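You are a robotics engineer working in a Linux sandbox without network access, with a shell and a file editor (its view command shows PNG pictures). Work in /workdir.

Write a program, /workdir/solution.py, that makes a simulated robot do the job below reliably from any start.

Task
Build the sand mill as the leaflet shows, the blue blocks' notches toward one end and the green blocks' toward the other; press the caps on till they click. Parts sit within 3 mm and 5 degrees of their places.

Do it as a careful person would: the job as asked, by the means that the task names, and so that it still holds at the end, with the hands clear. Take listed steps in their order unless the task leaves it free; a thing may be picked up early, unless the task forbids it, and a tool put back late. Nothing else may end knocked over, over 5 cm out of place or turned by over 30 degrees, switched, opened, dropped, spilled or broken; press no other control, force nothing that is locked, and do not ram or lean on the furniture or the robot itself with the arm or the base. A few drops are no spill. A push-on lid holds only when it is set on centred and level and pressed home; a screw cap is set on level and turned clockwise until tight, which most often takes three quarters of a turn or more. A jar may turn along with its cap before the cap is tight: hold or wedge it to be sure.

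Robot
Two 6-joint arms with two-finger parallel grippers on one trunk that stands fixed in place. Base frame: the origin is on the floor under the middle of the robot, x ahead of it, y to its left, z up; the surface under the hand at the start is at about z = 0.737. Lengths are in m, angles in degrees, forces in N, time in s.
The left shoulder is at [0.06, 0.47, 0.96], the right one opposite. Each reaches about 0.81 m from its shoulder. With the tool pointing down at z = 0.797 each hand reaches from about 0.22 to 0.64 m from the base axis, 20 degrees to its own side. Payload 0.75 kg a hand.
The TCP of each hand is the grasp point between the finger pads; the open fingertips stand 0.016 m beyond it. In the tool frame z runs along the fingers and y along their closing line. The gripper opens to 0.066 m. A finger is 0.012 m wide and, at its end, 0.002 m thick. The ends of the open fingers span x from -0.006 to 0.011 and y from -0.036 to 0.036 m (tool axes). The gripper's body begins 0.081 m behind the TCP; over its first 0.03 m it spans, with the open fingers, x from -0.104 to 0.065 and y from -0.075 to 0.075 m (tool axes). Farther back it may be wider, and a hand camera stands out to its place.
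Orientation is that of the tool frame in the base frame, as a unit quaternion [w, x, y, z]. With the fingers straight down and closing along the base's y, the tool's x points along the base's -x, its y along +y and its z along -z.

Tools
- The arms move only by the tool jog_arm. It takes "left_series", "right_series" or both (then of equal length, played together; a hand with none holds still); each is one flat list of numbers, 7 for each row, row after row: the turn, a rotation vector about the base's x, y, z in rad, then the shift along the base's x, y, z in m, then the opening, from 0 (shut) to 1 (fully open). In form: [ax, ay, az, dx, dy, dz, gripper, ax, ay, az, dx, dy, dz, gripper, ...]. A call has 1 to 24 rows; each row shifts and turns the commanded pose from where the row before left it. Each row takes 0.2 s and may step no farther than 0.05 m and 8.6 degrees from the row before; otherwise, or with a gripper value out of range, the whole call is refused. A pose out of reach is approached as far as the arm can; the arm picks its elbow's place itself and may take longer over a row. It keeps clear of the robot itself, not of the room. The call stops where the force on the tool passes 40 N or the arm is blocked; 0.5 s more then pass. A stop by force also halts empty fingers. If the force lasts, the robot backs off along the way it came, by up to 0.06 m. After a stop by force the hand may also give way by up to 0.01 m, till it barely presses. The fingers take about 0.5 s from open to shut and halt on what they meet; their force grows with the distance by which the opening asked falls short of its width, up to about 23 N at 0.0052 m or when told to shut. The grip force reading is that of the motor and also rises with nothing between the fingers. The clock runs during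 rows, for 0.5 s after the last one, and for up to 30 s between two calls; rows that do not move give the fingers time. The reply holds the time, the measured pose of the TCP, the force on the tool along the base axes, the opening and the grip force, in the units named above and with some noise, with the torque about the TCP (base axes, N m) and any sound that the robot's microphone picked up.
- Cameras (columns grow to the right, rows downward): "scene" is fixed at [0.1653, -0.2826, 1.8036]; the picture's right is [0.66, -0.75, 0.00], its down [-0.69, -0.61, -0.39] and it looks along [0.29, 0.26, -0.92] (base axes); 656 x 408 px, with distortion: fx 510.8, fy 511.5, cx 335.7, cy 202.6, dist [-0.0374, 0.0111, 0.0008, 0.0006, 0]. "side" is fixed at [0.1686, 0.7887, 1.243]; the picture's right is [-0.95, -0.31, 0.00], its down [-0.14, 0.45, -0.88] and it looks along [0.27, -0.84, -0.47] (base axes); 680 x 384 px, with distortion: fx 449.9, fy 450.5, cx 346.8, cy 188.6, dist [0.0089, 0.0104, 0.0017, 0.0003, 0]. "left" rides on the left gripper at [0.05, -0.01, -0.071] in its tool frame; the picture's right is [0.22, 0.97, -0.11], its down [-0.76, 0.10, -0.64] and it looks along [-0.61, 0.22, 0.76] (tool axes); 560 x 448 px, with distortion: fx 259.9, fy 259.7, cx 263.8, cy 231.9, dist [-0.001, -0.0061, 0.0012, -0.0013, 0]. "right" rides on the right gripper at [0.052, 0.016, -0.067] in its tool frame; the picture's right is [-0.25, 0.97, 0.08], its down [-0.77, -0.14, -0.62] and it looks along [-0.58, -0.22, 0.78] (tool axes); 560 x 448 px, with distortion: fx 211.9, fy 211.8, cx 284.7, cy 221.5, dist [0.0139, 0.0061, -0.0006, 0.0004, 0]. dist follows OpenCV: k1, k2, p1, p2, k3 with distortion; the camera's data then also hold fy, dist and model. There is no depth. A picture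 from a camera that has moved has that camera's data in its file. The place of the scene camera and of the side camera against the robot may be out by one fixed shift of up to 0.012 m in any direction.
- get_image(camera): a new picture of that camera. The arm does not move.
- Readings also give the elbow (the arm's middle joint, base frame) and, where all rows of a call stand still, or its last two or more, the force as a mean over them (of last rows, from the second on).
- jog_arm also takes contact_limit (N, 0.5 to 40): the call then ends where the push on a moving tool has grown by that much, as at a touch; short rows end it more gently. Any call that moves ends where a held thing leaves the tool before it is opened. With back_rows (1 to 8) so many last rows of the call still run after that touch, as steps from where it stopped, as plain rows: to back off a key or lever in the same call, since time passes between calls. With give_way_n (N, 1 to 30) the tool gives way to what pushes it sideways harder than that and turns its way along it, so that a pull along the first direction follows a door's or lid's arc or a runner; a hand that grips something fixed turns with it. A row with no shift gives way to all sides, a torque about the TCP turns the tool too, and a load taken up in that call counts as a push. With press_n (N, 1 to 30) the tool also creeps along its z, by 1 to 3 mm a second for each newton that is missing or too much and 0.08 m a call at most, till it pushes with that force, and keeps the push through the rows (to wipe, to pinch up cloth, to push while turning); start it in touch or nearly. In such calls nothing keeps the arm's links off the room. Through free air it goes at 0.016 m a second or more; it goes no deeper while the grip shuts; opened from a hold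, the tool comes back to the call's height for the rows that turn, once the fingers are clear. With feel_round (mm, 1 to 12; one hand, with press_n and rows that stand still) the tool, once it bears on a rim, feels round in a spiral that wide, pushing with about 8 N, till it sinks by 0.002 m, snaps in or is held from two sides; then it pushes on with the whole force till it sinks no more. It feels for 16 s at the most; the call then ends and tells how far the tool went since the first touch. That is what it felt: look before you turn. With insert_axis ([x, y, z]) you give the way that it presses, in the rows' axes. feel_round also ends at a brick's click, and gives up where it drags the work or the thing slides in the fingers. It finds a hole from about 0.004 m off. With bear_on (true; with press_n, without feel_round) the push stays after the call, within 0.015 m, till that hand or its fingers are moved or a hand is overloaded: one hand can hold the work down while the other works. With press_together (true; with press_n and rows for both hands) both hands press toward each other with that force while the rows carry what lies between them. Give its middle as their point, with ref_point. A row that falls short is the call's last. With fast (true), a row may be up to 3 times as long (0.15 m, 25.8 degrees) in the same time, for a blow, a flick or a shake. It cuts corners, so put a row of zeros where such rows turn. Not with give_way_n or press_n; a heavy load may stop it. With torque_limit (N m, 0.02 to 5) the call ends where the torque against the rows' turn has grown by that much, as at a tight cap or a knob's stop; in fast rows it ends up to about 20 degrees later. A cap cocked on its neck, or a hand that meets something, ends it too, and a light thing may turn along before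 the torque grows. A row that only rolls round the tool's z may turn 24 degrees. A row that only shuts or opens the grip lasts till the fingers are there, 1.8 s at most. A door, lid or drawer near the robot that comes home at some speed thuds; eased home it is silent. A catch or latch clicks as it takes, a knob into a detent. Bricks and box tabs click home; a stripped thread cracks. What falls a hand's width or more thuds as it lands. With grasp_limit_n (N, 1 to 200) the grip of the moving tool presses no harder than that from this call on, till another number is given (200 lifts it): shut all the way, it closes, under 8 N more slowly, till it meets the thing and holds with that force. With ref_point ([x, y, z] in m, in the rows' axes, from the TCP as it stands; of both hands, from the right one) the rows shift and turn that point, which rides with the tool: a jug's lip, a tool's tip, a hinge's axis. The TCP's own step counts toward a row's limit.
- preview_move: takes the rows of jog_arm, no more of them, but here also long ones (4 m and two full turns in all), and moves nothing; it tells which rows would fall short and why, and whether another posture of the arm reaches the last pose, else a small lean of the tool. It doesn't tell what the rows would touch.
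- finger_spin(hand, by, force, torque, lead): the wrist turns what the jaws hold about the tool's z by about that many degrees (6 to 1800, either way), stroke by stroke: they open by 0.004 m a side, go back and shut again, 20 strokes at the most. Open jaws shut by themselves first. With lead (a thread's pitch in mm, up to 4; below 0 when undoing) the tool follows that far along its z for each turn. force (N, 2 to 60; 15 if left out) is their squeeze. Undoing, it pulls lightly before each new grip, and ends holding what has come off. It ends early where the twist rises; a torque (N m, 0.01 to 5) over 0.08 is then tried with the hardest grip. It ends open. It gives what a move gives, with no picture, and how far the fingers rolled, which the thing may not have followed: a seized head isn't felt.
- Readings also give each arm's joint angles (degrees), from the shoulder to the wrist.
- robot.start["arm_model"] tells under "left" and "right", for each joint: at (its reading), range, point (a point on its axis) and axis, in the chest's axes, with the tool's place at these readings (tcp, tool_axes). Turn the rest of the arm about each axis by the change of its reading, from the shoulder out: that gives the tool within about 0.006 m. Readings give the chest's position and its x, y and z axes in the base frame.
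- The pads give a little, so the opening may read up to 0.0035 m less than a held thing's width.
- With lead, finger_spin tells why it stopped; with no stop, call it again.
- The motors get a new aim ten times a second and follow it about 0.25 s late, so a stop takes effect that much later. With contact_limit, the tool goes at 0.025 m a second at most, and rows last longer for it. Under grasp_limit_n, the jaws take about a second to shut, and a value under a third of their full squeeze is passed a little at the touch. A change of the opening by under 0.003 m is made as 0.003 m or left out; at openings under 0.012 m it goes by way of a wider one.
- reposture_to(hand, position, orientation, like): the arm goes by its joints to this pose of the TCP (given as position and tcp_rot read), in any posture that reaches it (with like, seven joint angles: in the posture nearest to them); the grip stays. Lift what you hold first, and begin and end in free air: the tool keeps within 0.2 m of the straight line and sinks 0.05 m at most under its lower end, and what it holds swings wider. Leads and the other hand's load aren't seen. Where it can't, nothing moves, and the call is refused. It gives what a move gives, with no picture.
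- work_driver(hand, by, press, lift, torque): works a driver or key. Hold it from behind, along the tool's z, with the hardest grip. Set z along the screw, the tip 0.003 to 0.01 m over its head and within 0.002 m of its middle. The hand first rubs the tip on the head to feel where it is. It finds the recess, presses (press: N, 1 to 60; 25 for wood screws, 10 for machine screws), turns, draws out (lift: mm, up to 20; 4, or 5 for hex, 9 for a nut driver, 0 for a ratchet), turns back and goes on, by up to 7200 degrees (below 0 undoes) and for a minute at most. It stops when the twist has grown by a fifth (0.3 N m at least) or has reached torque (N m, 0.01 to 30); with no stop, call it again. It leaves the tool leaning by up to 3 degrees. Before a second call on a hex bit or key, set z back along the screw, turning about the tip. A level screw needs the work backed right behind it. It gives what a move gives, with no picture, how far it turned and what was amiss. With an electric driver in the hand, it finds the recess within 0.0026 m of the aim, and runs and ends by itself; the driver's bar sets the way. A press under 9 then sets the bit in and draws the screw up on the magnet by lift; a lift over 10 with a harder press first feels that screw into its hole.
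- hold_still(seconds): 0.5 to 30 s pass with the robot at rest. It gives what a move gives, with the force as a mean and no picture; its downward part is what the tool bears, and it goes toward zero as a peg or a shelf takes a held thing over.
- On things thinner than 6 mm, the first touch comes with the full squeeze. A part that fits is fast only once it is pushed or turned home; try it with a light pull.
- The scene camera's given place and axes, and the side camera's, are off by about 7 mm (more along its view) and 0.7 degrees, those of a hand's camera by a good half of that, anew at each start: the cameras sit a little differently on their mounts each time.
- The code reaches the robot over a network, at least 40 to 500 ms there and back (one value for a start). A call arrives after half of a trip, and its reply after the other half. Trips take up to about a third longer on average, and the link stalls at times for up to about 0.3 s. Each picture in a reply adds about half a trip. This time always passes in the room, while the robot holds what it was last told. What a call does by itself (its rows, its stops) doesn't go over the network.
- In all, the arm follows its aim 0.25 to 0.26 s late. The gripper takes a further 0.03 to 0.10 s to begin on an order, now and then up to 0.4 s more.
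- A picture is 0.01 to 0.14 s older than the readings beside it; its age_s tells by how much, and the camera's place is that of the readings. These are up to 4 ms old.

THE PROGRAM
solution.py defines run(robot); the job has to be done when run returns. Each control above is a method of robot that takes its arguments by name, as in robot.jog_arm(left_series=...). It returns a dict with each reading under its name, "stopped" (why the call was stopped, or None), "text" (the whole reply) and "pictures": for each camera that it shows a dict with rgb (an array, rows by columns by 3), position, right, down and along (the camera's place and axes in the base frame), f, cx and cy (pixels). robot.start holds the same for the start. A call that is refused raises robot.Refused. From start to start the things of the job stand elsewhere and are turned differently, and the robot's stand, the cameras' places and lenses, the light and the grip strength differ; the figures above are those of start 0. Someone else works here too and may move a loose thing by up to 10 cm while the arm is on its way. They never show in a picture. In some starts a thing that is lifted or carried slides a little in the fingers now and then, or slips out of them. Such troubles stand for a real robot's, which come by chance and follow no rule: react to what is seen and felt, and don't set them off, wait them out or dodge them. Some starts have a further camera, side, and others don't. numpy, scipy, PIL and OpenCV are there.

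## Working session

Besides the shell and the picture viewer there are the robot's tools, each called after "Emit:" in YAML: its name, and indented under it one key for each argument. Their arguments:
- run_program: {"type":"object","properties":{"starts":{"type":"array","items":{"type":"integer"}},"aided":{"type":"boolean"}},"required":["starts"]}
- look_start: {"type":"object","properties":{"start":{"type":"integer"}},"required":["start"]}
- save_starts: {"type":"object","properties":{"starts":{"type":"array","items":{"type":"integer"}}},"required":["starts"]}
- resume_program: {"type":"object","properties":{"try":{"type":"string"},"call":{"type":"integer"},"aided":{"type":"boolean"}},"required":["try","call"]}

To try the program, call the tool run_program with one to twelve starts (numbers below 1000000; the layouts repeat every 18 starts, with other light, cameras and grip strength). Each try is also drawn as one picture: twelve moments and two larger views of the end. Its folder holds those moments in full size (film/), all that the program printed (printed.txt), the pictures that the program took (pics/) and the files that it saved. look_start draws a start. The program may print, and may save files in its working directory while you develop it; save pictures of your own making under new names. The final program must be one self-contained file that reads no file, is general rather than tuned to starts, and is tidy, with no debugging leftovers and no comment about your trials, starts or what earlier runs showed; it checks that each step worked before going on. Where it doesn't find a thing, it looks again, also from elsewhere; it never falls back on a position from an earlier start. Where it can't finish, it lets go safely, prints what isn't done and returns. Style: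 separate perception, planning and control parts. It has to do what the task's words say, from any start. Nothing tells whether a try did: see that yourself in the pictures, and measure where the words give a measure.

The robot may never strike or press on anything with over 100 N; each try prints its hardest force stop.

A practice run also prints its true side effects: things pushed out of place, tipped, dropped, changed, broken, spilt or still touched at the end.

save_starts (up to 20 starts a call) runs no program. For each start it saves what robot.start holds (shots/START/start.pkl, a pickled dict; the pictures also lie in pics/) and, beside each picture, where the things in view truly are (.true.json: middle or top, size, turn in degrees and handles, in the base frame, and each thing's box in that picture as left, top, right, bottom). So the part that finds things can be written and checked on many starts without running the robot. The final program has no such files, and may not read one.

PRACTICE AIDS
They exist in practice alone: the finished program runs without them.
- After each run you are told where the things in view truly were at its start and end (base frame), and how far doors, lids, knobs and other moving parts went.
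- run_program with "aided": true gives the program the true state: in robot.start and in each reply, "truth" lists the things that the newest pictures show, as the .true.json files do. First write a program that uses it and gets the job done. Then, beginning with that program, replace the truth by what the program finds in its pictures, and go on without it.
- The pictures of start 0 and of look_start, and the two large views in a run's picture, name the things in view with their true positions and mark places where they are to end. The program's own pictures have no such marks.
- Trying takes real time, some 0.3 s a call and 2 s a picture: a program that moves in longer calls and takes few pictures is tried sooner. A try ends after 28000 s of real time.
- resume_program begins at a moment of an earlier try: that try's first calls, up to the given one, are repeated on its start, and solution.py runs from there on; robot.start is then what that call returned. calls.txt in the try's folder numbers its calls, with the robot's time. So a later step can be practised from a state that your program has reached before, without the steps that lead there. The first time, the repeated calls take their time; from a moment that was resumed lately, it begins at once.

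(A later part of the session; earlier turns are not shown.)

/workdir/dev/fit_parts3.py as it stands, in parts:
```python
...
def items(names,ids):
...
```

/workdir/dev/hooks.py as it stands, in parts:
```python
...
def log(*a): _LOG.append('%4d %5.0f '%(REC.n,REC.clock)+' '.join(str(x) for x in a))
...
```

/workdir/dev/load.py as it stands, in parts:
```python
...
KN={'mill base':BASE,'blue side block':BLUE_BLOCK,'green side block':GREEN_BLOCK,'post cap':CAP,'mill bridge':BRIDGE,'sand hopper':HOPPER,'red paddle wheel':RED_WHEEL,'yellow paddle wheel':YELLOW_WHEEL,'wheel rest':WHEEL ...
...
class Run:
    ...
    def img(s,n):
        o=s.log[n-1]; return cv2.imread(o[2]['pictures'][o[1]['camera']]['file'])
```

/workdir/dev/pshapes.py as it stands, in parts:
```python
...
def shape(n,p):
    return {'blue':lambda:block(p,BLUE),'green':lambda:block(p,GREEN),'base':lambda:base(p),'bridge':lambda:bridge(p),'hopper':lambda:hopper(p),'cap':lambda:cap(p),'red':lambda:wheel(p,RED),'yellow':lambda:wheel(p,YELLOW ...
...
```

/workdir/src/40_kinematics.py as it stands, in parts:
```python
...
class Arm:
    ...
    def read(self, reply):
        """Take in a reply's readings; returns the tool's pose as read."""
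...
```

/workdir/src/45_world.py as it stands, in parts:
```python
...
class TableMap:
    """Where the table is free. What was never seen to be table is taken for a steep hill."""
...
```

```bash
cd /workdir && cat src/50_planning.py src/55_planner.py src/60_control.py
```

```text
# =====================================================================================
# Planning: free paths
# =====================================================================================

TIGHT, ROOMY, FREE = 2.5 * MM, 16 * MM, 28 * MM


def clearances(bodies, obstacles):
    """For bodies with stacks of poses, the least gap at each pose. Fingertips may come closer than the rest."""
    least = np.full(len(bodies[0].frame), Shape.RANGE)
    for body in bodies:
        reach = norm(body.shape.high - body.shape.low) * body.scale / 2 + FREE
        middles, tips = body.middle, (body.shape in FINGERS) * (body.shape.skin[:, 2] > -15 * MM)
        skin = body.place(body.shape.skin)
        for obstacle in obstacles:
            near = obstacle.rough_distance(middles) < reach
            if near.any():
                gaps = obstacle.distance(skin[near])
                least[near] = np.minimum(least[near], (gaps + tips * np.minimum(2.5 * gaps, 9 * MM)).min(1))
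    return least


def folds(arm, angles):
    """For each posture, whether the hand would come too near its own arm."""
    frames = arm.frames(angles)
    corners = np.vstack([solid.corners for solid in PALM.solids[:-1]])
    return np.minimum(*(shape.distance(carry(inverse(frames[link]) @ frames[-1], corners)).min(-1)
                        for shape, link in ((UPPER_ARM, 1), (FOREARM, 2)))) < 12 * MM


def strain(angles):
    """How awkward postures are to work in; infinite where they leave no room to correct."""
    _, shoulder, elbow, roll, bend, spin = np.moveaxis(angles / DEG, -1, 0)
    excess = np.array([(55 - elbow) / 27, (40 - bend) / 26, (bend - 102) / 18, (abs(roll) - 85) / 80,
                       (abs(spin) - 143) / 22, (shoulder - 50) / 19.3]).clip(0)
    return np.where(np.all(excess < 1, 0), 5 * np.sum(excess ** 2, 0), np.inf)


def surroundings(world, *without):
    return [world.table] + [part for part in world.parts if part not in without]


def line(arm, tool, offset, spacing=15 * MM):
    """Joint angles along a straight shift of the tool."""
    return arm.solve(shifted(tool, np.linspace(0, offset, int(norm(offset) / spacing) + 2)))


def passable(arm, path):
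    """A path as far as the arm can follow it."""
    return path[np.logical_and.accumulate(np.isfinite(path).all(1) & ~folds(arm, np.nan_to_num(path)))]


def plan_path(world, arm, goal):
    """Waypoints that take an arm and its load to a posture, clear of everything; None if there are none."""
    obstacles = surroundings(world, arm.load) + world.other(arm).bodies()
    ends = np.array([arm.angles, goal])

    def gaps(angles):
        load = [arm.load.at(arm.tool(angles) @ arm.hold)] if arm.load else []
        return clearances(arm.bodies(angles) + load, obstacles)

    def spans(route):
        tools = arm.tool(np.array(route))
        return norm(np.diff(tools[:, :3, 3], axis=0)) + 0.08 * norm(np.diff(route, axis=0))

    def clear(route, wanted):
        marks = np.append(0, np.cumsum(spans(route)))
        for spacing in (80 * MM, 12 * MM):
            along = np.linspace(0, marks[-1], int(marks[-1] / spacing) + 3)
            angles = np.column_stack([np.interp(along, marks, joint) for joint in np.transpose(route)])
            near_ends = np.minimum(end_gaps[0] + 0.2 * along, end_gaps[1] + 0.2 * along[::-1]) - 4 * MM
            if np.any(gaps(angles) < np.minimum(wanted, near_ends)) or folds(arm, angles[1:]).any():
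                return False
        return True

    end_gaps = gaps(ends)
    raised = [[[]] + [[angles] for height in (0.04, 0.1, 0.17, 0.25)
                      for angles in (arm.solve(shifted(arm.tool(end), height * UP)), end - (0, 2 * height, 0, 0, 0, 0))
                      if np.isfinite(angles).all()] for end in ends]
    vias = [first + last for first in raised[0] for last in raised[1]]
    vias += [first + [arm.park] + last for first in raised[0][::2] for last in raised[1][::2]]
    scatter = np.random.default_rng(0).normal((0, -15, 0, 0, 0, 0), (20, 20, 20, 20, 20, 30), (60, 2, 6)) * DEG
    vias += [list((ends + each).clip(JOINT_LOW + 0.15, JOINT_HIGH - 0.15)) for each in scatter]
    routes = sorted(([ends[0], *via, goal] for via in vias), key=lambda route: spans(route).sum())
    return next((route[1:] for wanted in (FREE, ROOMY) for route in routes if clear(route, wanted)), None)


def way_out(arm, tool, opening, obstacles, least=TIGHT):
    """The straight way on which the open hand best leaves a place, and its smallest gaps summed up as a cost."""
    back = -tool[:3, 2]
    best, cheapest = None, np.inf
    for direction in (back, unit(back + UP), UP, unit(back * (1, 1, 0.3)))[:1 if back[2] > 0.98 else 4]:
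        path = passable(arm, line(arm, tool, 180 * MM * direction))
        if len(path) < 4:
            continue
        gaps = clearances(arm.bodies(path[:6], opening), obstacles)
        if gaps.min() >= least and gaps[3:].max() < FREE and len(path) > 6:
            gaps = np.append(gaps, clearances(arm.bodies(path[6:], opening), obstacles))
        end = 3 + np.minimum(gaps[3:], FREE).argmax()
        cost = 0.2 * crowding(gaps[1:end + 1].clip(TIGHT)).sum() + 3 * max(0.0, 1 - gaps[end] / FREE)
        if gaps[:end + 1].min() >= least and gaps[end] >= ROOMY and cost < cheapest - 0.1:
            best, cheapest = path[:end + 1], cost
        if cheapest < 0.6:
            break
    return best, cheapest


# =====================================================================================
# Planning: how to hold a part
# =====================================================================================

LIFT = 35 * MM


class Holds:
    """The ways to take a part from, or leave it at, any of some poses, by a straight rise or descent.

    Costs are indexed by pose, arm, grasp and symmetry; each is checked in full only when it matters.
    """

    def __init__(self, world, part, frames, rise, taking, grasps=None):
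        self.world, self.part, self.frames, self.rise = world, part, np.array(frames), rise
        self.grasps = grasps = grasps or part.kind.grasps
        self.openings = np.array([grasp.opening(world.scale) for grasp in grasps])
        grips = np.array([grasp.tool(world.scale, taking) for grasp in grasps])
        self.tools = self.frames[:, None, None] @ (part.kind.symmetries @ grips[:, None])
        self.reach = np.stack([reach_costs(arm, self.tools, self.openings[:, None], rise, world.table) for arm in world.arms], 1)
        self.reach += np.array([[grasp.cost / 2] for grasp in grasps])
        self.costs = self.reach + (1.0 if len(frames) > 1 else 0.3)
        for hand, arm in enumerate(world.arms * (len(frames) == 1)):
            grasp, symmetry = np.nonzero(np.isfinite(self.reach[0, hand]))
            gaps = clearances(arm.hand(self.tools[0, grasp, symmetry], self.openings[grasp]), surroundings(world, part))
            self.costs[0, hand, grasp, symmetry] += 1.3 * crowding(gaps)
        self.least = self.costs.min(-1)
        self.ways = {}

    def best(self, *index):
        return (*index, self.costs[index].argmin())

    def checked(self, *index):
        """Whether the best symmetry for a pose, arm and grasp has been checked; if not, it is now."""
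        choice = self.best(*index)
        if choice in self.ways:
            return True
        self.ways[choice], cost = self._check(*choice)
        self.costs[choice] = self.reach[choice] + cost
        self.least[index] = self.costs[index].min()
        return False

    def _check(self, place, hand, grasp, symmetry):
        arm, tool, opening = self.world.arms[hand], self.tools[place, grasp, symmetry], self.openings[grasp]
        others = surroundings(self.world, self.part)
        everything = others if self.grasps[grasp].snug else others + [self.part.at(self.frames[place])]
        column = line(arm, tool, self.rise * UP, 20 * MM)
        if not np.isfinite(strain(column)).all() or folds(arm, column).any():
            return None, np.inf
        if clearances(arm.bodies(column[:1], opening), everything)[0] < TIGHT:
            return None, np.inf
        gap = clearances(arm.bodies(column, opening), others).min()
        way, cost = way_out(arm, tool, opening, everything) if gap >= TIGHT else (None, np.inf)
        return way, cost + crowding(gap)


def crowding(gap):
    return np.where(gap < TIGHT, np.inf, (12 * MM / np.maximum(gap, TIGHT)) ** 2)


def reach_costs(arm, tools, openings, rise, table):
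    """How awkward it is for an arm to take these tool poses over the table and to rise from them."""
    costs = np.full(tools.shape[:-2], np.inf)
    wrists = tools[..., :3, 3] - JOINT_LINKS[5, 2] * tools[..., :3, 2]
    tips = tools[..., 2, 3] + (tools[..., 2, :3] @ FINGERTIP.T).min(-1) - abs(tools[..., 2, 1]) * openings / 2
    likely = (tools[..., 2, 2] < -0.25) & (tips > table.level + 0.9 * MM) & (norm(wrists - arm.shoulder[:3, 3]) < 0.62)
    costs[likely] = np.maximum(*(strain(arm.solve(shifted(tools[likely], height * UP))) for height in (0, rise)))
    low = np.isfinite(costs) & (tools[..., 2, 2] > -0.9)
    costs[low] += np.where(table.distance(carry(tools[low], PALM.corners)).min(1) > 8 * MM, 0.0, np.inf)
    return costs


class Transfer:
    """An arm takes a part with a grasp and sets it down at a place, which may be a seat."""

    def __init__(self, start, end, place, hand, grasp, cost):
        self.world, self.part, self.choice = start.world, start.part, (hand, grasp)
        self.arm, self.grasp = self.world.arms[hand], self.part.kind.grasps[grasp]
        taking = start.best(0, hand, grasp)
        self.symmetry = self.part.kind.symmetries[taking[-1]]
        self.way_in, self.lift = start.ways[taking][::-1], start.rise
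        self.cost, self.seat = cost, None
        self._aim(end, end.best(place, hand, grasp))

    def _aim(self, end, leaving):
        self.place, self.rise = end.frames[leaving[0]], end.rise
        self.end_symmetry = self.part.kind.symmetries[leaving[-1]]

    @property
    def goal(self):
        return (self.world.seat_frame(self.seat) if self.seat else self.place) @ self.end_symmetry

    def redirect(self, frames, place_costs, rise):
        """Choose among these places anew, for the part as it now sits in the fingers. False if none will do."""
        end = Holds(self.world, self.part, frames, rise, False, [self.grasp.as_held(self.arm.hold, self.world.scale)])
        hand = self.choice[0]
        while np.isfinite(end.least[:, hand]).any():
            place = np.argmin(end.least[:, hand, 0] + place_costs)
            if end.checked(place, hand, 0):
                self._aim(end, end.best(place, hand, 0))
                return True
        return False


def cheapest_chain(legs, grasp_costs=0.0, place_costs=0.0, patience=600):
    """The first transfer of the cheapest way along legs, each a pair of Holds; many poses may be offered for one stop."""
    def at(holds, place):
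        return place if len(holds.frames) > 1 else 0

    def options(place):
        return [sum(holds.least[at(holds, place)] for holds in leg) + extra for leg, extra in zip(legs, (grasp_costs, 0.0))]

    totals = np.array([sum(costs.min() for costs in options(place)) for place in range(len(legs[0][1].frames))])
    for _ in range(patience if len(totals) else 0):
        place = np.argmin(totals + place_costs)
        if not np.isfinite(totals[place]):
            break
        picks = [np.unravel_index(costs.argmin(), costs.shape) for costs in options(place)]
        links = sorted(((holds, pick) for leg, pick in zip(legs, picks) for holds in leg), key=lambda link: len(link[0].frames))
        if all(holds.checked(at(holds, place), *pick) for holds, pick in links):
            return Transfer(*legs[0], place, *picks[0], (totals + place_costs)[place])
        totals[place] = sum(costs.min() for costs in options(place))
    return None


def in_the_way(world, part):
    """Whether a loose part takes up room that the mill needs."""
    return Body(TOWER, world.base.frame, world.size).distance(part.place(part.shape.skin)).min() < 4 * MM


def where_it_lies(world, part):
    rise = LIFT + 30 * MM * (part.kind in WHEELS)
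    if in_the_way(world, part):
        rise = world.base.place(TOWER.corners)[:, 2].max() + 15 * MM - part.place(part.shape.corners)[:, 2].min()
    return Holds(world, part, [part.frame], max(rise, LIFT), taking=True)


def clearings(world, part, stance, keep_clear=()):
    """Poses on the table in which a part would have room, and what speaks against each."""
    spots = np.mgrid[0.25:0.62:0.04, -0.50:0.51:0.04].reshape(2, -1).T
    frames = np.concatenate([world.standing(part.kind, stance, yaw, spots) for yaw in part.kind.yaws(stance, 20)])
    frames = frames[world.table.from_edge(part.at(frames).place(part.shape.outline)).min(1) > 30 * MM]
    gaps = clearances([part.at(frames)], [*surroundings(world, part)[1:], world.work_space(), *keep_clear])
    frames = frames[gaps > FREE]
    return frames, 4 * norm(frames[:, :3, 3] - part.frame[:3, 3]) + 40 * (Shape.RANGE - gaps[gaps > FREE])


def table_stances(kind):
    return range(kind in WHEELS, len(kind.stances))


def plan_fitting(world, seat, parts, grasp_costs=0.0, regrasp_cost=5.0):
    """The next transfer of one of the parts toward a seat: straight there, or first to where it can be taken better."""
    ends = [(where_it_lies(world, part), Holds(world, part, [world.seat_frame(seat)], seat.rise * world.scale, taking=False))
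            for part in parts]
    found = [transfer for leg in ends if (transfer := cheapest_chain([leg], grasp_costs))]
    for transfer in found:
        transfer.seat = seat
    if not any(transfer.cost < regrasp_cost + 5 or seat.kind not in BLOCKS for transfer in found):
        for start, end in ends:
            frames, costs = clearings(world, start.part, table_stances(seat.kind)[0])
            leave, take = (Holds(world, start.part, frames, LIFT, taking) for taking in (False, True))
            found.append(cheapest_chain([(start, leave), (take, end)], grasp_costs, costs + regrasp_cost))
    return min(filter(None, found), key=lambda transfer: transfer.cost, default=None)


def plan_clearing(world, part, keep_clear=(), grasp_costs=0.0):
    """A transfer to a free and handy place: upright, or else so that the next can bring the part nearer to that."""
    kind, start = part.kind, where_it_lies(world, part)
    for stance in table_stances(kind):
        frames, costs = clearings(world, part, stance, keep_clear)
        costs += 20 * abs(norm(frames[:, :2, 3] - world.nearer_arm(part).shoulder[:2, 3]) - 0.33)
        legs = [(start, Holds(world, part, frames, LIFT, taking=False))]
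        onward = [grasp for grasp in kind.grasps
                  if any((rest @ grasp.tool(1.0))[2, 2] < -0.3 for rest in kind.stances[table_stances(kind)[0]:stance])]
        if onward:
            legs.append((Holds(world, part, frames, LIFT, True, onward),))
        if transfer := cheapest_chain(legs, grasp_costs, costs):
            return transfer
    return None


# =====================================================================================
# Planning: where to build
# =====================================================================================

def building_costs(world, sites):
    """How awkward the whole build would be with the base at each of these poses."""
    costs = np.zeros(len(sites))
    for index, seat in enumerate(LEAFLET):
        kind, arm = seat.kind, world.nearer_arm(*world.of_kind(seat.kind))
        mill = [world.base.at(pose())] + [Body(each.kind.shape, each.pose(world.scale), world.size) for each in LEAFLET[:index]]
        grips, openings, prices = map(np.array, zip(*((grasp.tool(world.scale), grasp.opening(world.scale), grasp.cost)
                                                      for grasp in kind.grasps)))
        tools = seat.pose(world.scale) @ kind.symmetries[::3 if kind is CAP else 1] @ grips[:, None]
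        grasp, symmetry = np.nonzero(tools[..., 2, 2] < -0.25)
        tools = tools[grasp, symmetry]
        prices = prices[grasp] + crowding(clearances(arm.hand(tools, openings[grasp]), mill))
        least = np.full(len(sites), prices.min() + 10).clip(0, 40)
        for choice in np.argsort(prices)[:60]:
            hopeful = (least > prices[choice]) & (costs < costs.min() + 20)
            reach = reach_costs(arm, sites[hopeful] @ tools[choice], 0.0, seat.rise * world.scale, world.table)
            least[hopeful] = np.minimum(least[hopeful], prices[choice] + reach)
        costs += least
    return costs


def slide(start, end, count=12):
    return twisted(start, np.linspace(0, twist_between(start, end), count))


def plan_site(world):
    """Where the base had best stand, and the loose parts that are in its way there."""
    base = world.base
    spots = np.mgrid[0.27:0.53:0.025, -0.25:0.08:0.025].reshape(2, -1).T
    sites = np.concatenate([world.standing(BASE, 0, heading(base.frame) + yaw * DEG, spots) for yaw in range(-90, 90, 15)])
    fixed = [part for part in world.parts if part.kind in WHEELS + (WHEEL_REST,)]
    loose = [part for part in world.parts if part is not base and part not in fixed]
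    sites = sites[world.table.from_edge(base.at(sites).place(base.shape.outline)).min(1) > 25 * MM]
    sites = np.concatenate([[base.frame], sites[clearances([base.at(sites)], fixed) > FREE]])
    moves = twist_between(base.frame, sites)
    costs = building_costs(world, sites) + 6 * norm(moves[:, 3:]) + 0.5 * norm(moves[:, :3])
    best, least = (base.frame, []), costs[0] - 3
    for index in np.argsort(costs):
        if costs[index] >= least:
            break
        swept = [base.at(slide(base.frame, sites[index]))]
        gaps = {part: clearances(swept, [part]) for part in fixed + loose}
        in_way = [part for part, gap in gaps.items() if gap.min() < min(14 * MM, gap[0] - 2 * MM) or gap[-1] < 20 * MM]
        if costs[index] + 2 * len(in_way) < least and not set(in_way) & set(fixed):
            best, least = (sites[index], in_way), costs[index] + 2 * len(in_way)
    return best


def plan_drag(world, site, grasp_costs):
    """A transfer that slides the base by one of its posts to a site, or as far toward it as one grip can."""
    base = world.base
    for share in (1.0, 0.6, 0.3):
        goal = twisted(base.frame, share * twist_between(base.frame, site))
        leg = [Holds(world, base, [frame], 0.0, taking=False) for frame in (base.frame, goal)]
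        for holds in leg:
            holds.costs[..., 1:] = np.inf
            holds.least = holds.costs.min(-1)
        tools = slide(base.frame, goal)[:, None] @ np.array([grasp.tool(world.scale) for grasp in BASE.grasps])
        paths = np.array([arm.solve(tools) for arm in world.arms])
        smooth = abs(np.diff(paths, axis=1)).max((1, 3)) < 25 * DEG
        transfer = cheapest_chain([leg], np.where(smooth, strain(paths).max(1) + grasp_costs, np.inf))
        if transfer:
            return transfer
    return None


# =====================================================================================
# Planning: where to look from
# =====================================================================================

def plan_viewpoint(world, arm, focus, points, screens, elevation, distance=0.19, other_eyes=(), keep_clear=()):
    """A posture from which a hand's camera sees points around a focus, past some screens and unlike other eyes."""
    grid = np.meshgrid(distance + np.array([-0.02, 0.03, 0.09, 0.17]), np.arange(10, 80, 15) * DEG,
                       np.arange(0, 360, 15) * DEG, np.arange(0, 360, 30) * DEG)
    far, high, around, roll = (values.ravel() for values in grid)
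    sights = np.column_stack([np.cos(high) * np.cos(around), np.cos(high) * np.sin(around), np.sin(high)])
    postures = arm.solve(arm.aim_camera(focus + far[:, None] * sights, focus, roll))
    costs = (strain(postures) + ((far - distance) / 0.09) ** 2 + ((high / DEG - elevation) / 25) ** 2
             + 0.3 * np.nan_to_num(norm(postures - arm.angles)) + sum(3 * (sights @ unit(eye - focus)) ** 4 for eye in other_eyes))
    lens, best, least = copy.copy(arm.lens), None, np.inf
    for index in np.argsort(costs)[:600]:
        if costs[index] >= least - 0.5:
            break
        angles = postures[index][None]
        lens.frame = arm.tool(angles[0]) @ arm.mount
        rays = points - lens.frame[:3, 3]
        seen = lens.shows(lens.project(points)) & (trace(screens, lens.frame[:3, 3], unit(rays))[0] > norm(rays))
        cost = costs[index] + 6 * (1 - seen.mean())
        if cost < least and not folds(arm, angles[0]):
            if clearances(arm.bodies(angles, FULL_OPENING), [*surroundings(world), *screens, *keep_clear])[0] > FREE + 8 * MM:
                best, least = angles[0], cost
    return best


# =====================================================================================
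# Planning: what to do next
# =====================================================================================

class Planner:
    """Chooses each transfer from the scene as it is now."""

    def __init__(self, world):
        self.world = world
        self.siting_steps = 8
        self.doubts = {kind: np.zeros((2, len(kind.grasps))) for kind in KINDS}    # for each hand and grasp

    def note_failure(self, transfer):
        self.doubts[transfer.part.kind][transfer.choice] += 1.5

    def _clearing(self, part, keep_clear=()):
        return plan_clearing(self.world, part, keep_clear, self.doubts[part.kind])

    def _siting(self):
        """A step toward having the base where both arms can work on it."""
        world = self.world
        site, in_way = plan_site(world)
        if in_way:
            return self._clearing(in_way[0], [world.work_space(frame) for frame in slide(world.base.frame, site, 4)])
        return None if site is world.base.frame else plan_drag(world, site, self.doubts[BASE])

    def _options(self, seat):
        world = self.world
        if self.siting_steps:
            transfer = self._siting()
            self.siting_steps = self.siting_steps - 1 if transfer else 0
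            yield transfer
        movable = [part for part in world.loose() if part.kind.grasps]
        parts = [world.seated(seat)] if world.seated(seat) else [part for part in movable if part.kind is seat.kind]
        yield from (self._clearing(part) for part in movable if in_the_way(world, part) and [part] != parts)
        yield plan_fitting(world, seat, parts, self.doubts[seat.kind])
        for part in (part for part in parts if not part.seat):
            yield self._clearing(part, [part])
            for other in movable:
                if other is not part and part.distance(other.place(other.shape.skin)).min() < 45 * MM:
                    yield self._clearing(other, [world.work_space(world.standing(BASE, 0, heading(part.frame), part.middle))])

    def next_transfer(self, seat):
        return next(filter(None, self._options(seat)), None)


# =====================================================================================
# Control: driving soft joints that sag and stick
# =====================================================================================

class Setback(Exception):
    """A step didn't work out; the scene has to be looked at again."""


class Drive:
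    """Moves one arm so that its readings follow given joint angles."""

    SAG = np.array([0.0, 0.17, 0.11, 0.6, 0.35, 0.0]) * DEG            # per N m
    PLAY = np.array([0.2, 0.27, 0.38, 0.12, 0.08, 0.2]) * DEG          # by which a joint trails its aim
    PLAY_UNDER_LOAD = np.array([0.0, 0.05, 0.0, 0.0, 0.0, 0.0]) * DEG  # per N m
    LONGEST_ROW = np.array([[8.4 * DEG], [49 * MM]])

    def __init__(self, robot, arm):
        self.robot, self.arm = robot, arm
        self.command, self.in_command = None, False    # the commanded pose, and whether it is known for sure
        self.opening = FULL_OPENING
        self.trims = np.zeros((2, 6))    # learnt additions to the aim, going back and going forth
        self.gripped = None              # the opening at which the fingers met what they hold
        self.clicks = 0

    def _aims(self, path, leans, loads=0.0):
        """The poses to command, with each joint leaning from -1 to 1 against its friction and bearing a further load."""
        torques = weight_torques(link_frames(self.arm.shoulder, path)) + loads
        play = self.PLAY + self.PLAY_UNDER_LOAD * abs(torques)
        trims = self.trims.mean(0) + leans * np.diff(self.trims, axis=0) / 2
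        return link_frames(self.arm.shoulder, path - self.SAG * torques + leans * play + trims)[-1]

    def _set_command(self, command):
        """Rows are relative, and long moves and stops shift their sum; this sets the commanded pose outright."""
        self.command = command
        with contextlib.suppress(self.robot.Refused):
            self.arm.read(self.robot.reposture_to(
                hand=self.arm.name, position=command[:3, 3].tolist(), like=self.arm.readings,
                orientation=np.roll(Rotation.from_matrix(command[:3, :3]).as_quat(), 1).tolist()))
            self.in_command = True

    def _send(self, aims):
        if not self.in_command:
            self._set_command(self._aims(self.arm.angles[None], 0)[0])
        aims = np.concatenate([slide(start, end, int(norm(twist_between(start, end).reshape(2, 3) / self.LONGEST_ROW).max()) + 2)[1:]
                               for start, end in zip([self.command, *aims], aims)])
        for first in range(0, len(aims), 24):
            poses = np.concatenate([[self.command], aims[first:first + 24]])
            rows = np.column_stack([twist_between(poses[:-1], poses[1:]).round(7),
                                    np.full(len(poses) - 1, self.opening / FULL_OPENING)])
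            try:
                reply = self.robot.jog_arm(**{self.arm.name + "_series": rows.ravel().tolist()})
            except self.robot.Refused as refusal:
                raise Setback(f"a move was refused: {refusal}") from refusal
            self.arm.read(reply)
            trouble = reply["stopped"] or ("out of reach" if "out of reach" in reply["text"] else "")
            self.command, self.in_command = poses[-1], not trouble
            self.clicks += bool(re.search(r"heard.*(snap|click)", reply["text"]))
            if self.gripped is not None and ("left the tool" in trouble or self.arm.opening < self.gripped / 2 - 0.3 * MM):
                self.gripped, trouble = None, "the part slipped out of the fingers"
            if trouble:
                raise Setback(f"{self.arm.name} arm: {trouble}")

    def follow(self, waypoints, step=40 * MM, learn=0.0):
        """Go through joint angles, the tool by at most a step in each row."""
        path = [self.arm.angles]
        for waypoint in waypoints:
            tools = self.arm.tool(np.linspace(path[-1], waypoint, 9))
            twists = 8 * twist_between(tools[:-1], tools[1:])
            rows = max(norm(twists[:, 3:]).max() / step, norm(twists[:, :3]).max() / min(5.5 * DEG, 8 * step),
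                       abs(waypoint - path[-1]).max() / (8 * DEG))
            path.extend(np.linspace(path[-1], waypoint, int(rows) + 2)[1:])
        leans = [np.zeros(6)]
        for change in np.diff(path, axis=0):
            leans.append((leans[-1] + change / (0.05 * DEG)).clip(-1, 1))
        leans[0] = leans[1]
        aims = self._aims(np.array(path), np.array(leans))
        self._send(np.concatenate([aims, aims[-1:]]) if step > 10 * MM else aims)
        if step > 20 * MM:
            self._set_command(self.command)
        shares = np.array([1 - leans[-1], 1 + leans[-1]]) / 2
        self.trims += learn * (0.25 + 0.75 * shares) * (path[-1] - self.arm.angles).clip(-0.5 * DEG, 0.5 * DEG)
        self.trims = self.trims.clip(-0.7 * DEG, 0.7 * DEG)

    def settle(self, target, point, tolerances, tries=10):
        """Nudge the tool till its turn, and its shift at a point, are within tolerances of a pose."""
        for _ in range(tries):
            miss = miss_at(self.arm.tool(), target, point) / tolerances
            if norm(miss) < 1:
                return
            effects = jacobian(self.arm.frames(self.arm.angles), point) / tolerances[:, None]
            self.follow([self.arm.angles + fewest_joints(effects, miss)], 5 * MM, learn=0.35)
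            if norm(miss_at(self.arm.tool(), target, point)[3:]) > 9 * MM:
                raise Setback(f"something is in the {self.arm.name} hand's way")

    def bear_down(self, angles, point, forces):
        """From a posture in which the tool rests on a point, push straight down with one force after the other."""
        loads = np.outer(forces, UP @ jacobian(self.arm.frames(angles), point)[3:])
        self._send(self._aims(np.tile(angles, (len(forces), 1)), (-loads * self.SAG / self.PLAY).clip(-1, 1), loads))

    def grip(self, opening):
        self.opening, self.gripped = opening, None
        self._send(np.array([self.command] * 3))


def miss_at(frame, target, point):
    """The twist that takes a frame to its target, with the shift as it is at a point near the target."""
    twist = twist_between(frame, target)
    twist[3:] += np.cross(twist[:3], point - target[:3, 3])
    return twist


def fewest_joints(effects, miss):
    """Joint steps that undo a miss. No heavy joint moves without need, since each move scatters."""
    best, least = None, np.inf
    for heavy in itertools.product((0, 1), repeat=3):
        moved = effects * (heavy + (1, 1, 1))
        step = np.linalg.solve(moved.T @ moved + np.eye(6) / (3 * DEG) ** 2, moved.T @ miss)
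        left = np.sum((miss - moved @ step) ** 2) + np.sum((moved * 0.1 * DEG) ** 2)
        if left < least:
            best, least = step, left
    return best
```

```bash
cd /workdir && export OMP_NUM_THREADS=1 OPENBLAS_NUM_THREADS=1 && cat > /tmp/a.py <<'E'
exec(open('dev/load.py').read())
R=Run('21_116')
for n in range(556,579):
    name,kw,o=R.log[n-1]
    if name=='get_image': print(n,name,kw['camera'],[(t['centre'],t.get('tilt')) for t in o.get('truth',[]) if 'pail' in t['name']])
    else: print(n,name,o['right_position'],o['right_force'],o['stopped'])
T=R.table
h=T['heights']; im=np.dstack([T['seen']*80+0*h,(h/0.28*255).clip(0,255),(T['inland']>0)*120]).astype(np.uint8)
im=cv2.resize(im[::-1,::-1],None,fx=5,fy=5,interpolation=cv2.INTER_NEAREST)
x,y=0.729,-0.506
cv2.circle(im,(int((199-(y+1)*100)*5),int((109-x*100)*5)),40,(255,255,255),1)
a=R.img(554); b=R.img(555)
W=im.shape[1]
row=np.hstack([cv2.resize(a,(500,310)),cv2.resize(b,(500,310))])
cv2.imwrite('out/a.png',np.vstack([im,row]))
E
python3 /tmp/a.py
```

```text
556 jog_arm [0.3567, -0.4173, 1.1209] [7.4, 2.2, 4.6] None
557 reposture_to [0.3567, -0.4173, 1.1208] [7.0, 2.1, 4.7] None
558 get_image scene [([0.678, -0.521, 0.88], None)]
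559 get_image side [([0.678, -0.521, 0.88], None)]
560 jog_arm [0.57, -0.3346, 0.9238] [-10.0, -2.9, 0.4] None
561 reposture_to [0.5703, -0.3345, 0.9242] [-10.5, -2.7, -0.6] None
562 get_image right [([0.678, -0.521, 0.88], None), ([0.729, -0.506, 0.82], 0)]
563 jog_arm [0.3544, -0.4185, 1.1203] [5.2, 1.0, 2.9] None
564 reposture_to [0.3541, -0.4187, 1.1202] [2.4, 0.2, 0.1] None
565 jog_arm [0.6029, -0.3324, 0.8778] [-10.8, -3.0, 0.9] None
566 reposture_to [0.6038, -0.3311, 0.8786] [-3.3, -1.1, 1.6] None
567 get_image right [([0.678, -0.521, 0.88], None), ([0.729, -0.506, 0.82], 0)]
568 jog_arm [0.6245, -0.3823, 0.846] [-12.7, 2.3, 3.3] None
569 jog_arm [0.6254, -0.3985, 0.841] [-4.9, 1.0, 1.2] None
570 reposture_to [0.6255, -0.3988, 0.8411] [-4.8, 1.1, 1.2] None
571 get_image right [([0.672, -0.518, 0.791], None), ([0.658, -0.596, 0.817], 80)]
572 jog_arm [0.4144, -0.3999, 1.0955] [8.1, 1.4, 4.8] None
573 jog_arm [0.3562, -0.4177, 1.1204] [7.5, 1.4, 3.2] None
574 reposture_to [0.3556, -0.4181, 1.1201] [5.4, 0.6, 2.1] None
575 jog_arm [0.6025, -0.3612, 0.8212] [-14.5, -3.2, 1.3] None
576 reposture_to [0.6023, -0.3602, 0.8212] [-11.5, -3.6, 1.0] None
577 get_image right [([0.697, -0.509, 0.776], None), ([0.721, -0.578, 0.817], 80)]
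578 jog_arm [0.6021, -0.3592, 0.777] [2.8, 0.1, 3.5] None
```

View /workdir/out/a.png

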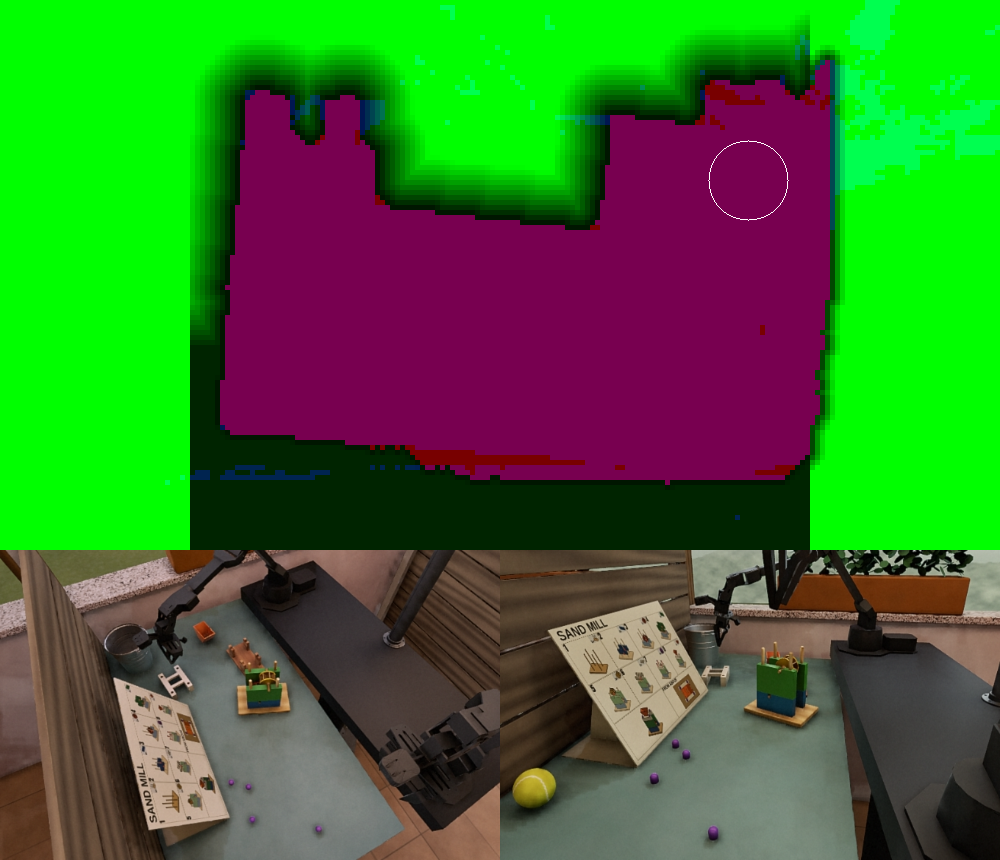

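```bash
cd /workdir && export OMP_NUM_THREADS=1 OPENBLAS_NUM_THREADS=1 && cat src/25_colours.py && sed -n 1,110p src/30_views.py && cat dev/common.py && cat > /tmp/a.py <<'E'
import json,glob,collections
names=collections.Counter()
for s in range(56):
    T={}
    for f in glob.glob(f'shots/{s}/pics/*.true.json')+glob.glob(f'shots/{s}/*.true.json'):
        d=json.load(open(f)); d=d if isinstance(d,list) else d.get('things',d)
        for t in d: T[(t['name'],tuple(t['centre']))]=t
    for k in T: names[k[0]]+=1
    print(s,[(k[0][:9],k[1][:2]) for k in T if k[0] in('pail','tin pail','zinc pail') or ('pail' in k[0] and 'handle' not in k[0]) or 'ball' in k[0]])
print(names)
E
python3 /tmp/a.py
```

```text
# =====================================================================================
# Perception: colours, told relative to the table top so that a camera's cast drops out
# =====================================================================================

TABLE_TINT = np.array([-0.19, -0.05, 4.94], np.float32)
PAINTS = np.array([
    # hue, its half range, least saturation, the same in glare, most saturation, least and most brightness
    (144, 26, 0.31, 0.19, 9.00, -3.0, 1.0),    # blue
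    (226, 20, 0.36, 0.28, 9.00, -3.0, 1.0),    # green
    (62, 32, 0.26, 0.26, 9.00, -3.0, 1.0),     # purple
    (-10, 38, 0.58, 0.58, 9.00, -3.0, 1.0),    # red
    (-78, 17, 0.42, 0.42, 9.00, -3.0, 1.0),    # yellow
    (-35, 35, 0.48, 0.48, 9.00, -3.0, 1.0),    # orange
    (-20, 100, -1.0, -1.0, 0.23, -0.7, 2.0),   # white
    (-60, 26, 0.17, 0.17, 0.75, -1.2, 1.0),    # wood
    (-47, 24, 0.30, 0.30, 1.05, -2.2, 0.3),    # brown
    (0, 360, -1.0, -1.0, 0.30, -9.0, -0.55),   # black
    (0, 360, -1.0, -1.0, 9.00, -9.0, -0.2),    # hole
    (195, 26, 0.10, 0.10, 0.30, -1.0, 0.5),    # table
    (0, 360, -1.0, -1.0, 9.00, -9.0, 9.0),     # other
], np.float32)


def tint(colours):
    """Log red / green, log blue / green and log brightness."""
    logs = np.log(colours + np.float32(10))
    return np.stack([logs[..., 0] - logs[..., 1], logs[..., 2] - logs[..., 1], logs.mean(-1)], -1)


def table_tint(colours, earlier):
    """The commonest tint among colours that may be the table's. A camera's earlier findings narrow the search."""
    usual = np.median(earlier, 0) if len(earlier) > 2 else TABLE_TINT
    tints = tint(colours)
    tints = tints[(norm((tints - usual)[:, :2]) < (0.07 if len(earlier) > 2 else 0.23)) & (tints[:, 2] > 4.1)
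                  & (tints[:, 0] + tints[:, 1] < -0.02)]
    if len(tints) < 30:
        return usual
    alike = norm(tints[::5, None, :2] - tints[:, :2]) < 0.04
    return np.median(tints[alike[alike.sum(1).argmax()]], 0)


def likeness(colours, paint, table):
    """From 0 to 1, how much the colours look like the paint."""
    red, blue, light = np.moveaxis(tint(colours) - np.append(0.85 * (table - TABLE_TINT)[:2], table[2]), -1, 0)
    hue, spread, palest, glaring, deepest, darkest, lightest = np.moveaxis(PAINTS[paint], -1, 0)
    palest = palest + (glaring - palest) * np.clip((light + 0.4) / 0.4, 0, 1)
    depth = np.hypot(red, blue)
    margin = np.minimum.reduce([
        np.maximum((spread - abs(wrap(np.degrees(np.arctan2(blue, red)) - hue, 360))) / 12, (0.09 - depth) / 0.05),
        (depth - palest) / 0.1, (deepest - depth) / 0.1, (light - darkest) / 0.3, (lightest - light) / 0.3])
    return np.clip(margin + 0.5, 0, 1)


def look_alike(paint, other):
    return paint == other or {paint, other} in ({ORANGE, RED}, {ORANGE, BROWN}, {ORANGE, WOOD}, {WOOD, BROWN}, {WOOD, YELLOW})


# =====================================================================================
# Perception: pictures, and fitting the shapes to their edges
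# =====================================================================================

class View(Posed):
    """A picture with its lens and the pose of its camera (x right, y down, z ahead)."""

    def __init__(self, picture, earlier_tints=()):
        axes = np.stack([picture[name] for name in ("right", "down", "along")], 1)
        super().__init__(pose(Rotation.from_matrix(axes).as_matrix(), picture["position"]))
        self.image = picture["rgb"].astype(np.float32)
        self.size = np.array(self.image.shape[1::-1])
        self.focal = np.array([picture["f"], picture.get("fy", picture["f"])])
        self.middle = np.array([picture["cx"], picture["cy"]])
        self.distortion = np.array(picture.get("dist", np.zeros(5)), float)
        self.clear = np.ones(self.image.shape[:2], np.uint8)
        self.table_tint = table_tint(self._over_table(), earlier_tints)
        self.paint_maps = {}
        self.robot = []                   # the robot's bodies when the picture was taken
        self.arm = self.angles = None     # the arm that bore the camera, and its readings then

    def _over_table(self):
        """A sample of the colours seen toward the middle of the table."""
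        pixels = np.mgrid[4:self.size[0]:8, 4:self.size[1]:8].reshape(2, -1).T
        eye, rays = self.frame[:3, 3], self.rays(pixels)
        x, y, _ = (eye + rays * (eye[2] - TABLE_LEVEL) / np.maximum(-rays[:, 2:], 1e-3)).T
        columns, rows = pixels[(x > 0.22) & (x < 0.68) & (abs(y) < 0.55)].T
        return self.image[rows, columns]

    def project(self, points):
        """Pixels of points in the base frame; far outside the picture for those behind it."""
        local = (points - self.frame[:3, 3]) @ self.frame[:3, :3]
        flat = local[..., :2] / np.maximum(local[..., 2:], 1e-4)
        x, y = flat[..., 0], flat[..., 1]
        k1, k2, p1, p2, k3 = self.distortion
        r2 = x * x + y * y
        bend = flat * (r2 * (k1 + r2 * (k2 + r2 * k3)))[..., None] + np.stack(
            [2 * p1 * x * y + p2 * (r2 + 2 * x * x), p1 * (r2 + 2 * y * y) + 2 * p2 * x * y], -1)
        return (flat + bend * (r2 < 3.5)[..., None]) * self.focal + self.middle

    def rays(self, pixels):
        flat = (np.asarray(pixels, float).reshape(-1, 1, 2) - self.middle) / self.focal
        flat = cv2.undistortPoints(flat, np.eye(3), self.distortion)[:, 0]
        return unit(np.column_stack([flat, np.ones(len(flat))])) @ self.frame[:3, :3].T

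    def shows(self, pixels):
        """Which pixels lie in the picture, clear of the camera's own fingers."""
        inside = np.all((pixels > 3) & (pixels < self.size - 4), -1)
        index = np.where(inside[..., None], pixels + 0.5, 0).astype(int)
        return inside & (self.clear[index[..., 1], index[..., 0]] > 0)

    def colours(self, pixels):
        return cv2.remap(self.image, pixels.astype(np.float32), None, cv2.INTER_CUBIC,
                         borderMode=cv2.BORDER_REPLICATE).clip(0, 255)

    def paint_map(self, paint):
        """From 0 to 1, where the picture shows the paint."""
        if paint not in self.paint_maps:
            smooth = cv2.GaussianBlur(self.image, (0, 0), 0.7)
            self.paint_maps[paint] = (likeness(smooth, paint, self.table_tint) * self.clear).astype(np.float16)
        return self.paint_maps[paint]

    def bare_table(self):
        return cv2.erode((self.paint_map(TABLE) > 0.4).astype(np.uint8), np.ones((3, 3), np.uint8))

    def sample(self, picture, points):
        """A map's values where points appear; 0 for those that don't."""
        pixels = self.project(points)
        shown = self.shows(pixels)
        index = np.where(shown[..., None], pixels + 0.5, 0).astype(int)
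        return picture[index[..., 1], index[..., 0]].astype(np.float32) * shown

    def covered(self, bodies, margin):
        """The pixels that bodies cover, and so many more around them."""
        mask = np.zeros(self.image.shape[:2], np.uint8)
        for body in bodies:
            for solid in body.shape.solids:
                pixels = self.project(body.place(solid.corners)).clip(-20000, 20000)
                if abs(pixels).max() < 20000:
                    cv2.fillConvexPoly(mask, cv2.convexHull(pixels.round().astype(np.int32)), 1)
        return cv2.dilate(mask, np.ones((2 * margin + 1,) * 2, np.uint8))


def trace(bodies, origin, rays):
    """What each ray meets first: distance, index of the body, paint (-1: none) and normal."""
    depth = np.full(len(rays), np.inf)
    owner, paint = np.full((2, len(rays)), -1)
    normal = np.zeros((len(rays), 3))
    for index, body in enumerate(bodies):
        axes = body.frame[:3, :3]
        start, local = (origin - body.frame[:3, 3]) @ axes / body.scale, rays @ axes
        offsets = np.array([solid.centre for solid in body.shape.solids]) - start
        radii = np.array([solid.radius for solid in body.shape.solids])
        along = (local @ offsets.T).max(0, initial=0.0)
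        for solid in itertools.compress(body.shape.solids, norm(offsets) ** 2 - along ** 2 < radii ** 2):
            met, distance, face = solid.hit(start, local)
            first = distance * body.scale < depth[met]
            met = met[first]
            depth[met], normal[met] = distance[first] * body.scale, face[first] @ axes.T
            owner[met], paint[met] = index, solid.paint
    return depth, owner, paint, normal


class Outline:
    """Points along those edges of a body that a view should show, and where it shows them."""

    def __init__(self, view, body, bodies, spacing):
        self.view, self.body = view, body
import sys,os,json,pickle,glob,time
sys.path.insert(0,'/workdir/dev')
from mont import mont
NAMES={'blue side block':'blue','green side block':'green','mill base':'base','post cap':'cap','mill bridge':'bridge','sand hopper':'hopper','red paddle wheel':'red','yellow paddle wheel':'yellow','wheel rest':'rest'}
def truth(s):
    th={}
    for f in glob.glob(f'/workdir/shots/{s%18}/pics/000_*.true.json')+glob.glob(f'/workdir/shots/{s%18+18}/pics/000_*.true.json'):
        for t in json.load(open(f))['things']:
            if not any(k[0]==t['name'] and np.linalg.norm(np.array(k[1])-t['centre'])<0.005 for k in th): th[(t['name'],tuple(t['centre']))]=t
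    return [th[k] for k in sorted(th)]
def true_scale(T):
    t=[t for t in T if t['name']=='mill base'][0]; return sum(t['size'])/(0.2+0.13+0.1915)
def true_table(T):
    return np.mean([t['centre'][2]-t['size'][2]/2 for t in T if NAMES.get(t['name']) in('blue','green','base','cap','bridge','hopper','rest')])
def true_frame(t,z0):
    n=NAMES[t['name']]; c=list(t['centre'])
    if n not in('red','yellow'): c[2]=z0
    return pose(turn(2,t['yaw']*DEG),c)
def draw(view,outs,k=2,crop=None):
    im=cv2.resize(view.image[:,:,::-1].astype(np.uint8),None,fx=k,fy=k,interpolation=cv2.INTER_CUBIC)
    for o in outs:
        if o.view is not view or not len(o.points): continue
        px=view.project(o.places()); m=o.misses()
        for p,mm,q in zip(px,m,o.quality):
            c=(0,255,0) if abs(mm)<0.5 and q>0.1 else (0,255,255) if abs(mm)<1 and q>0.1 else (0,0,255)
            if abs(p).max()<2000: cv2.circle(im,tuple(int(round(x)) for x in ((p+0.5)*k-0.5)*16),12,c,-1,cv2.LINE_AA,4)
    if crop:
        px=np.vstack([view.project(o.places()) for o in outs if o.view is view]+[np.zeros((0,2))])
        c=(px.min(0)+px.max(0))/2 if len(px) else view.size/2
        x,y=np.clip(c-np.array(crop)/2,0,view.size-crop).astype(int); im=im[y*k:(y+crop[1])*k,x*k:(x+crop[0])*k]
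    return im
0 []
1 []
2 []
3 [('tennis ba', (0.784, 0.441))]
4 []
5 []
6 []
7 []
8 []
9 []
10 [('sand pail', (0.751, -0.514))]
11 []
12 []
13 []
14 []
15 []
16 []
17 []
18 []
19 []
20 []
21 []
22 []
23 []
24 []
25 []
26 []
27 []
28 [('sand pail', (0.751, -0.514))]
29 []
30 []
31 []
32 []
33 []
34 []
35 []
36 []
37 []
38 []
39 []
40 []
41 []
42 []
43 []
44 []
45 []
46 [('sand pail', (0.751, -0.514))]
47 []
48 []
49 []
50 []
51 []
52 []
53 []
54 []
55 []
Counter({'post cap': 224, 'blue side block': 112, 'green side block': 112, 'mill base': 56, 'red paddle wheel': 56, 'yellow paddle wheel': 56, 'mill bridge': 56, 'sand hopper': 56, 'wheel rest': 56, 'leaflet': 18, 'sand pail handle': 4, 'sand pail': 3, 'tennis ball': 1})
```

```bash
cd /workdir && export OMP_NUM_THREADS=1 OPENBLAS_NUM_THREADS=1 && cat > /tmp/a.py <<'E'
exec(open('dev/load.py').read())
seen=set()
for d in sorted(glob.glob('runs/*'),reverse=True):
    s=int(d.split('start')[1])
    if s in seen or not os.path.exists(d+'/snaps.pkl'): continue
    seen.add(s)
    start,log,_=pickle.load(open(d+'/rec.pkl','rb'))
    snaps,T=pickle.load(open(d+'/snaps.pkl','rb'))
    th={}
    for n,k,o in [(0,0,start)]+log:
        if isinstance(o,dict):
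            for t in o.get('truth') or []:
                if t['name'] not in KN and 'handle' not in t['name']: th.setdefault(t['name'],t)
    out=[]
    for n,t in sorted(th.items()):
        c=np.array(t['centre']); i,j=((c[:2]-TableMap.CORNER)/0.01+.5).astype(int)
        out.append('%s %s h%d/%d'%(n[:9],(c[:2]*1000).astype(int),T['heights'][i,j]*1000,t['size'][2]*1000))
    print(s,s%18,*out)
E
python3 /tmp/a.py; cat > /tmp/b.py <<'E'
import cv2,numpy as np
I=[cv2.resize(cv2.imread(f'shots/{s}/pics/000_scene.png'),(328,204)) for s in list(range(18))+[18,19,20,21,22,23]]
cv2.imwrite('out/a.png',np.vstack([np.hstack(I[k:k+6]) for k in range(0,24,6)]))
E
python3 /tmp/b.py
```

```text
116 8 leaflet [762   8] h269/283 sand pail [ 729 -506] h0/150 tennis ba [827 372] h55/68
112 4 leaflet [ 856 -109] h254/285 sand pail [ 857 -509] h0/136 tennis ba [910 398] h25/67
111 3 leaflet [733  12] h224/251 sand pail [ 795 -466] h0/148 tennis ba [784 441] h25/70
109 1 leaflet [ 777 -160] h275/273 sand pail [ 776 -515] h0/144 tennis ba [810 363] h0/66
110 2 leaflet [ 767 -102] h250/265 sand pail [ 818 -565] h0/153 tennis ba [801 336] h0/64
4 4 leaflet [ 856 -110] h275/285 sand pail [ 857 -509] h0/136 tennis ba [910 398] h35/67
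117 9 leaflet [ 714 -220] h176/265 sand pail [ 682 -678] h288/143 tennis ba [796 209] h55/66
115 7 leaflet [ 792 -105] h250/273 sand pail [ 814 -514] h106/152 tennis ba [838 371] h55/71
114 6 leaflet [772 -32] h269/279 sand pail [ 766 -593] h0/142 tennis ba [867 305] h70/67
113 5 leaflet [ 795 -259] h254/259 sand pail [ 788 -609] h0/145 tennis ba [859 282] h55/68
108 0 leaflet [772  54] h246/264 sand pail [ 839 -435] h0/142 tennis ba [827 468] h55/71
8 8 leaflet [762   9] h275/283 sand pail [ 729 -506] h0/150 tennis ba [827 372] h70/68
3 3 leaflet [733  12] h224/251 sand pail [ 795 -466] h0/148 tennis ba [784 441] h25/70
15 15 leaflet [736 -46] h224/279 sand pail [ 753 -497] h0/145 tennis ba [787 397] h55/63
0 0 leaflet [772  54] h250/264
16 16 leaflet [ 784 -158] h224/254
```

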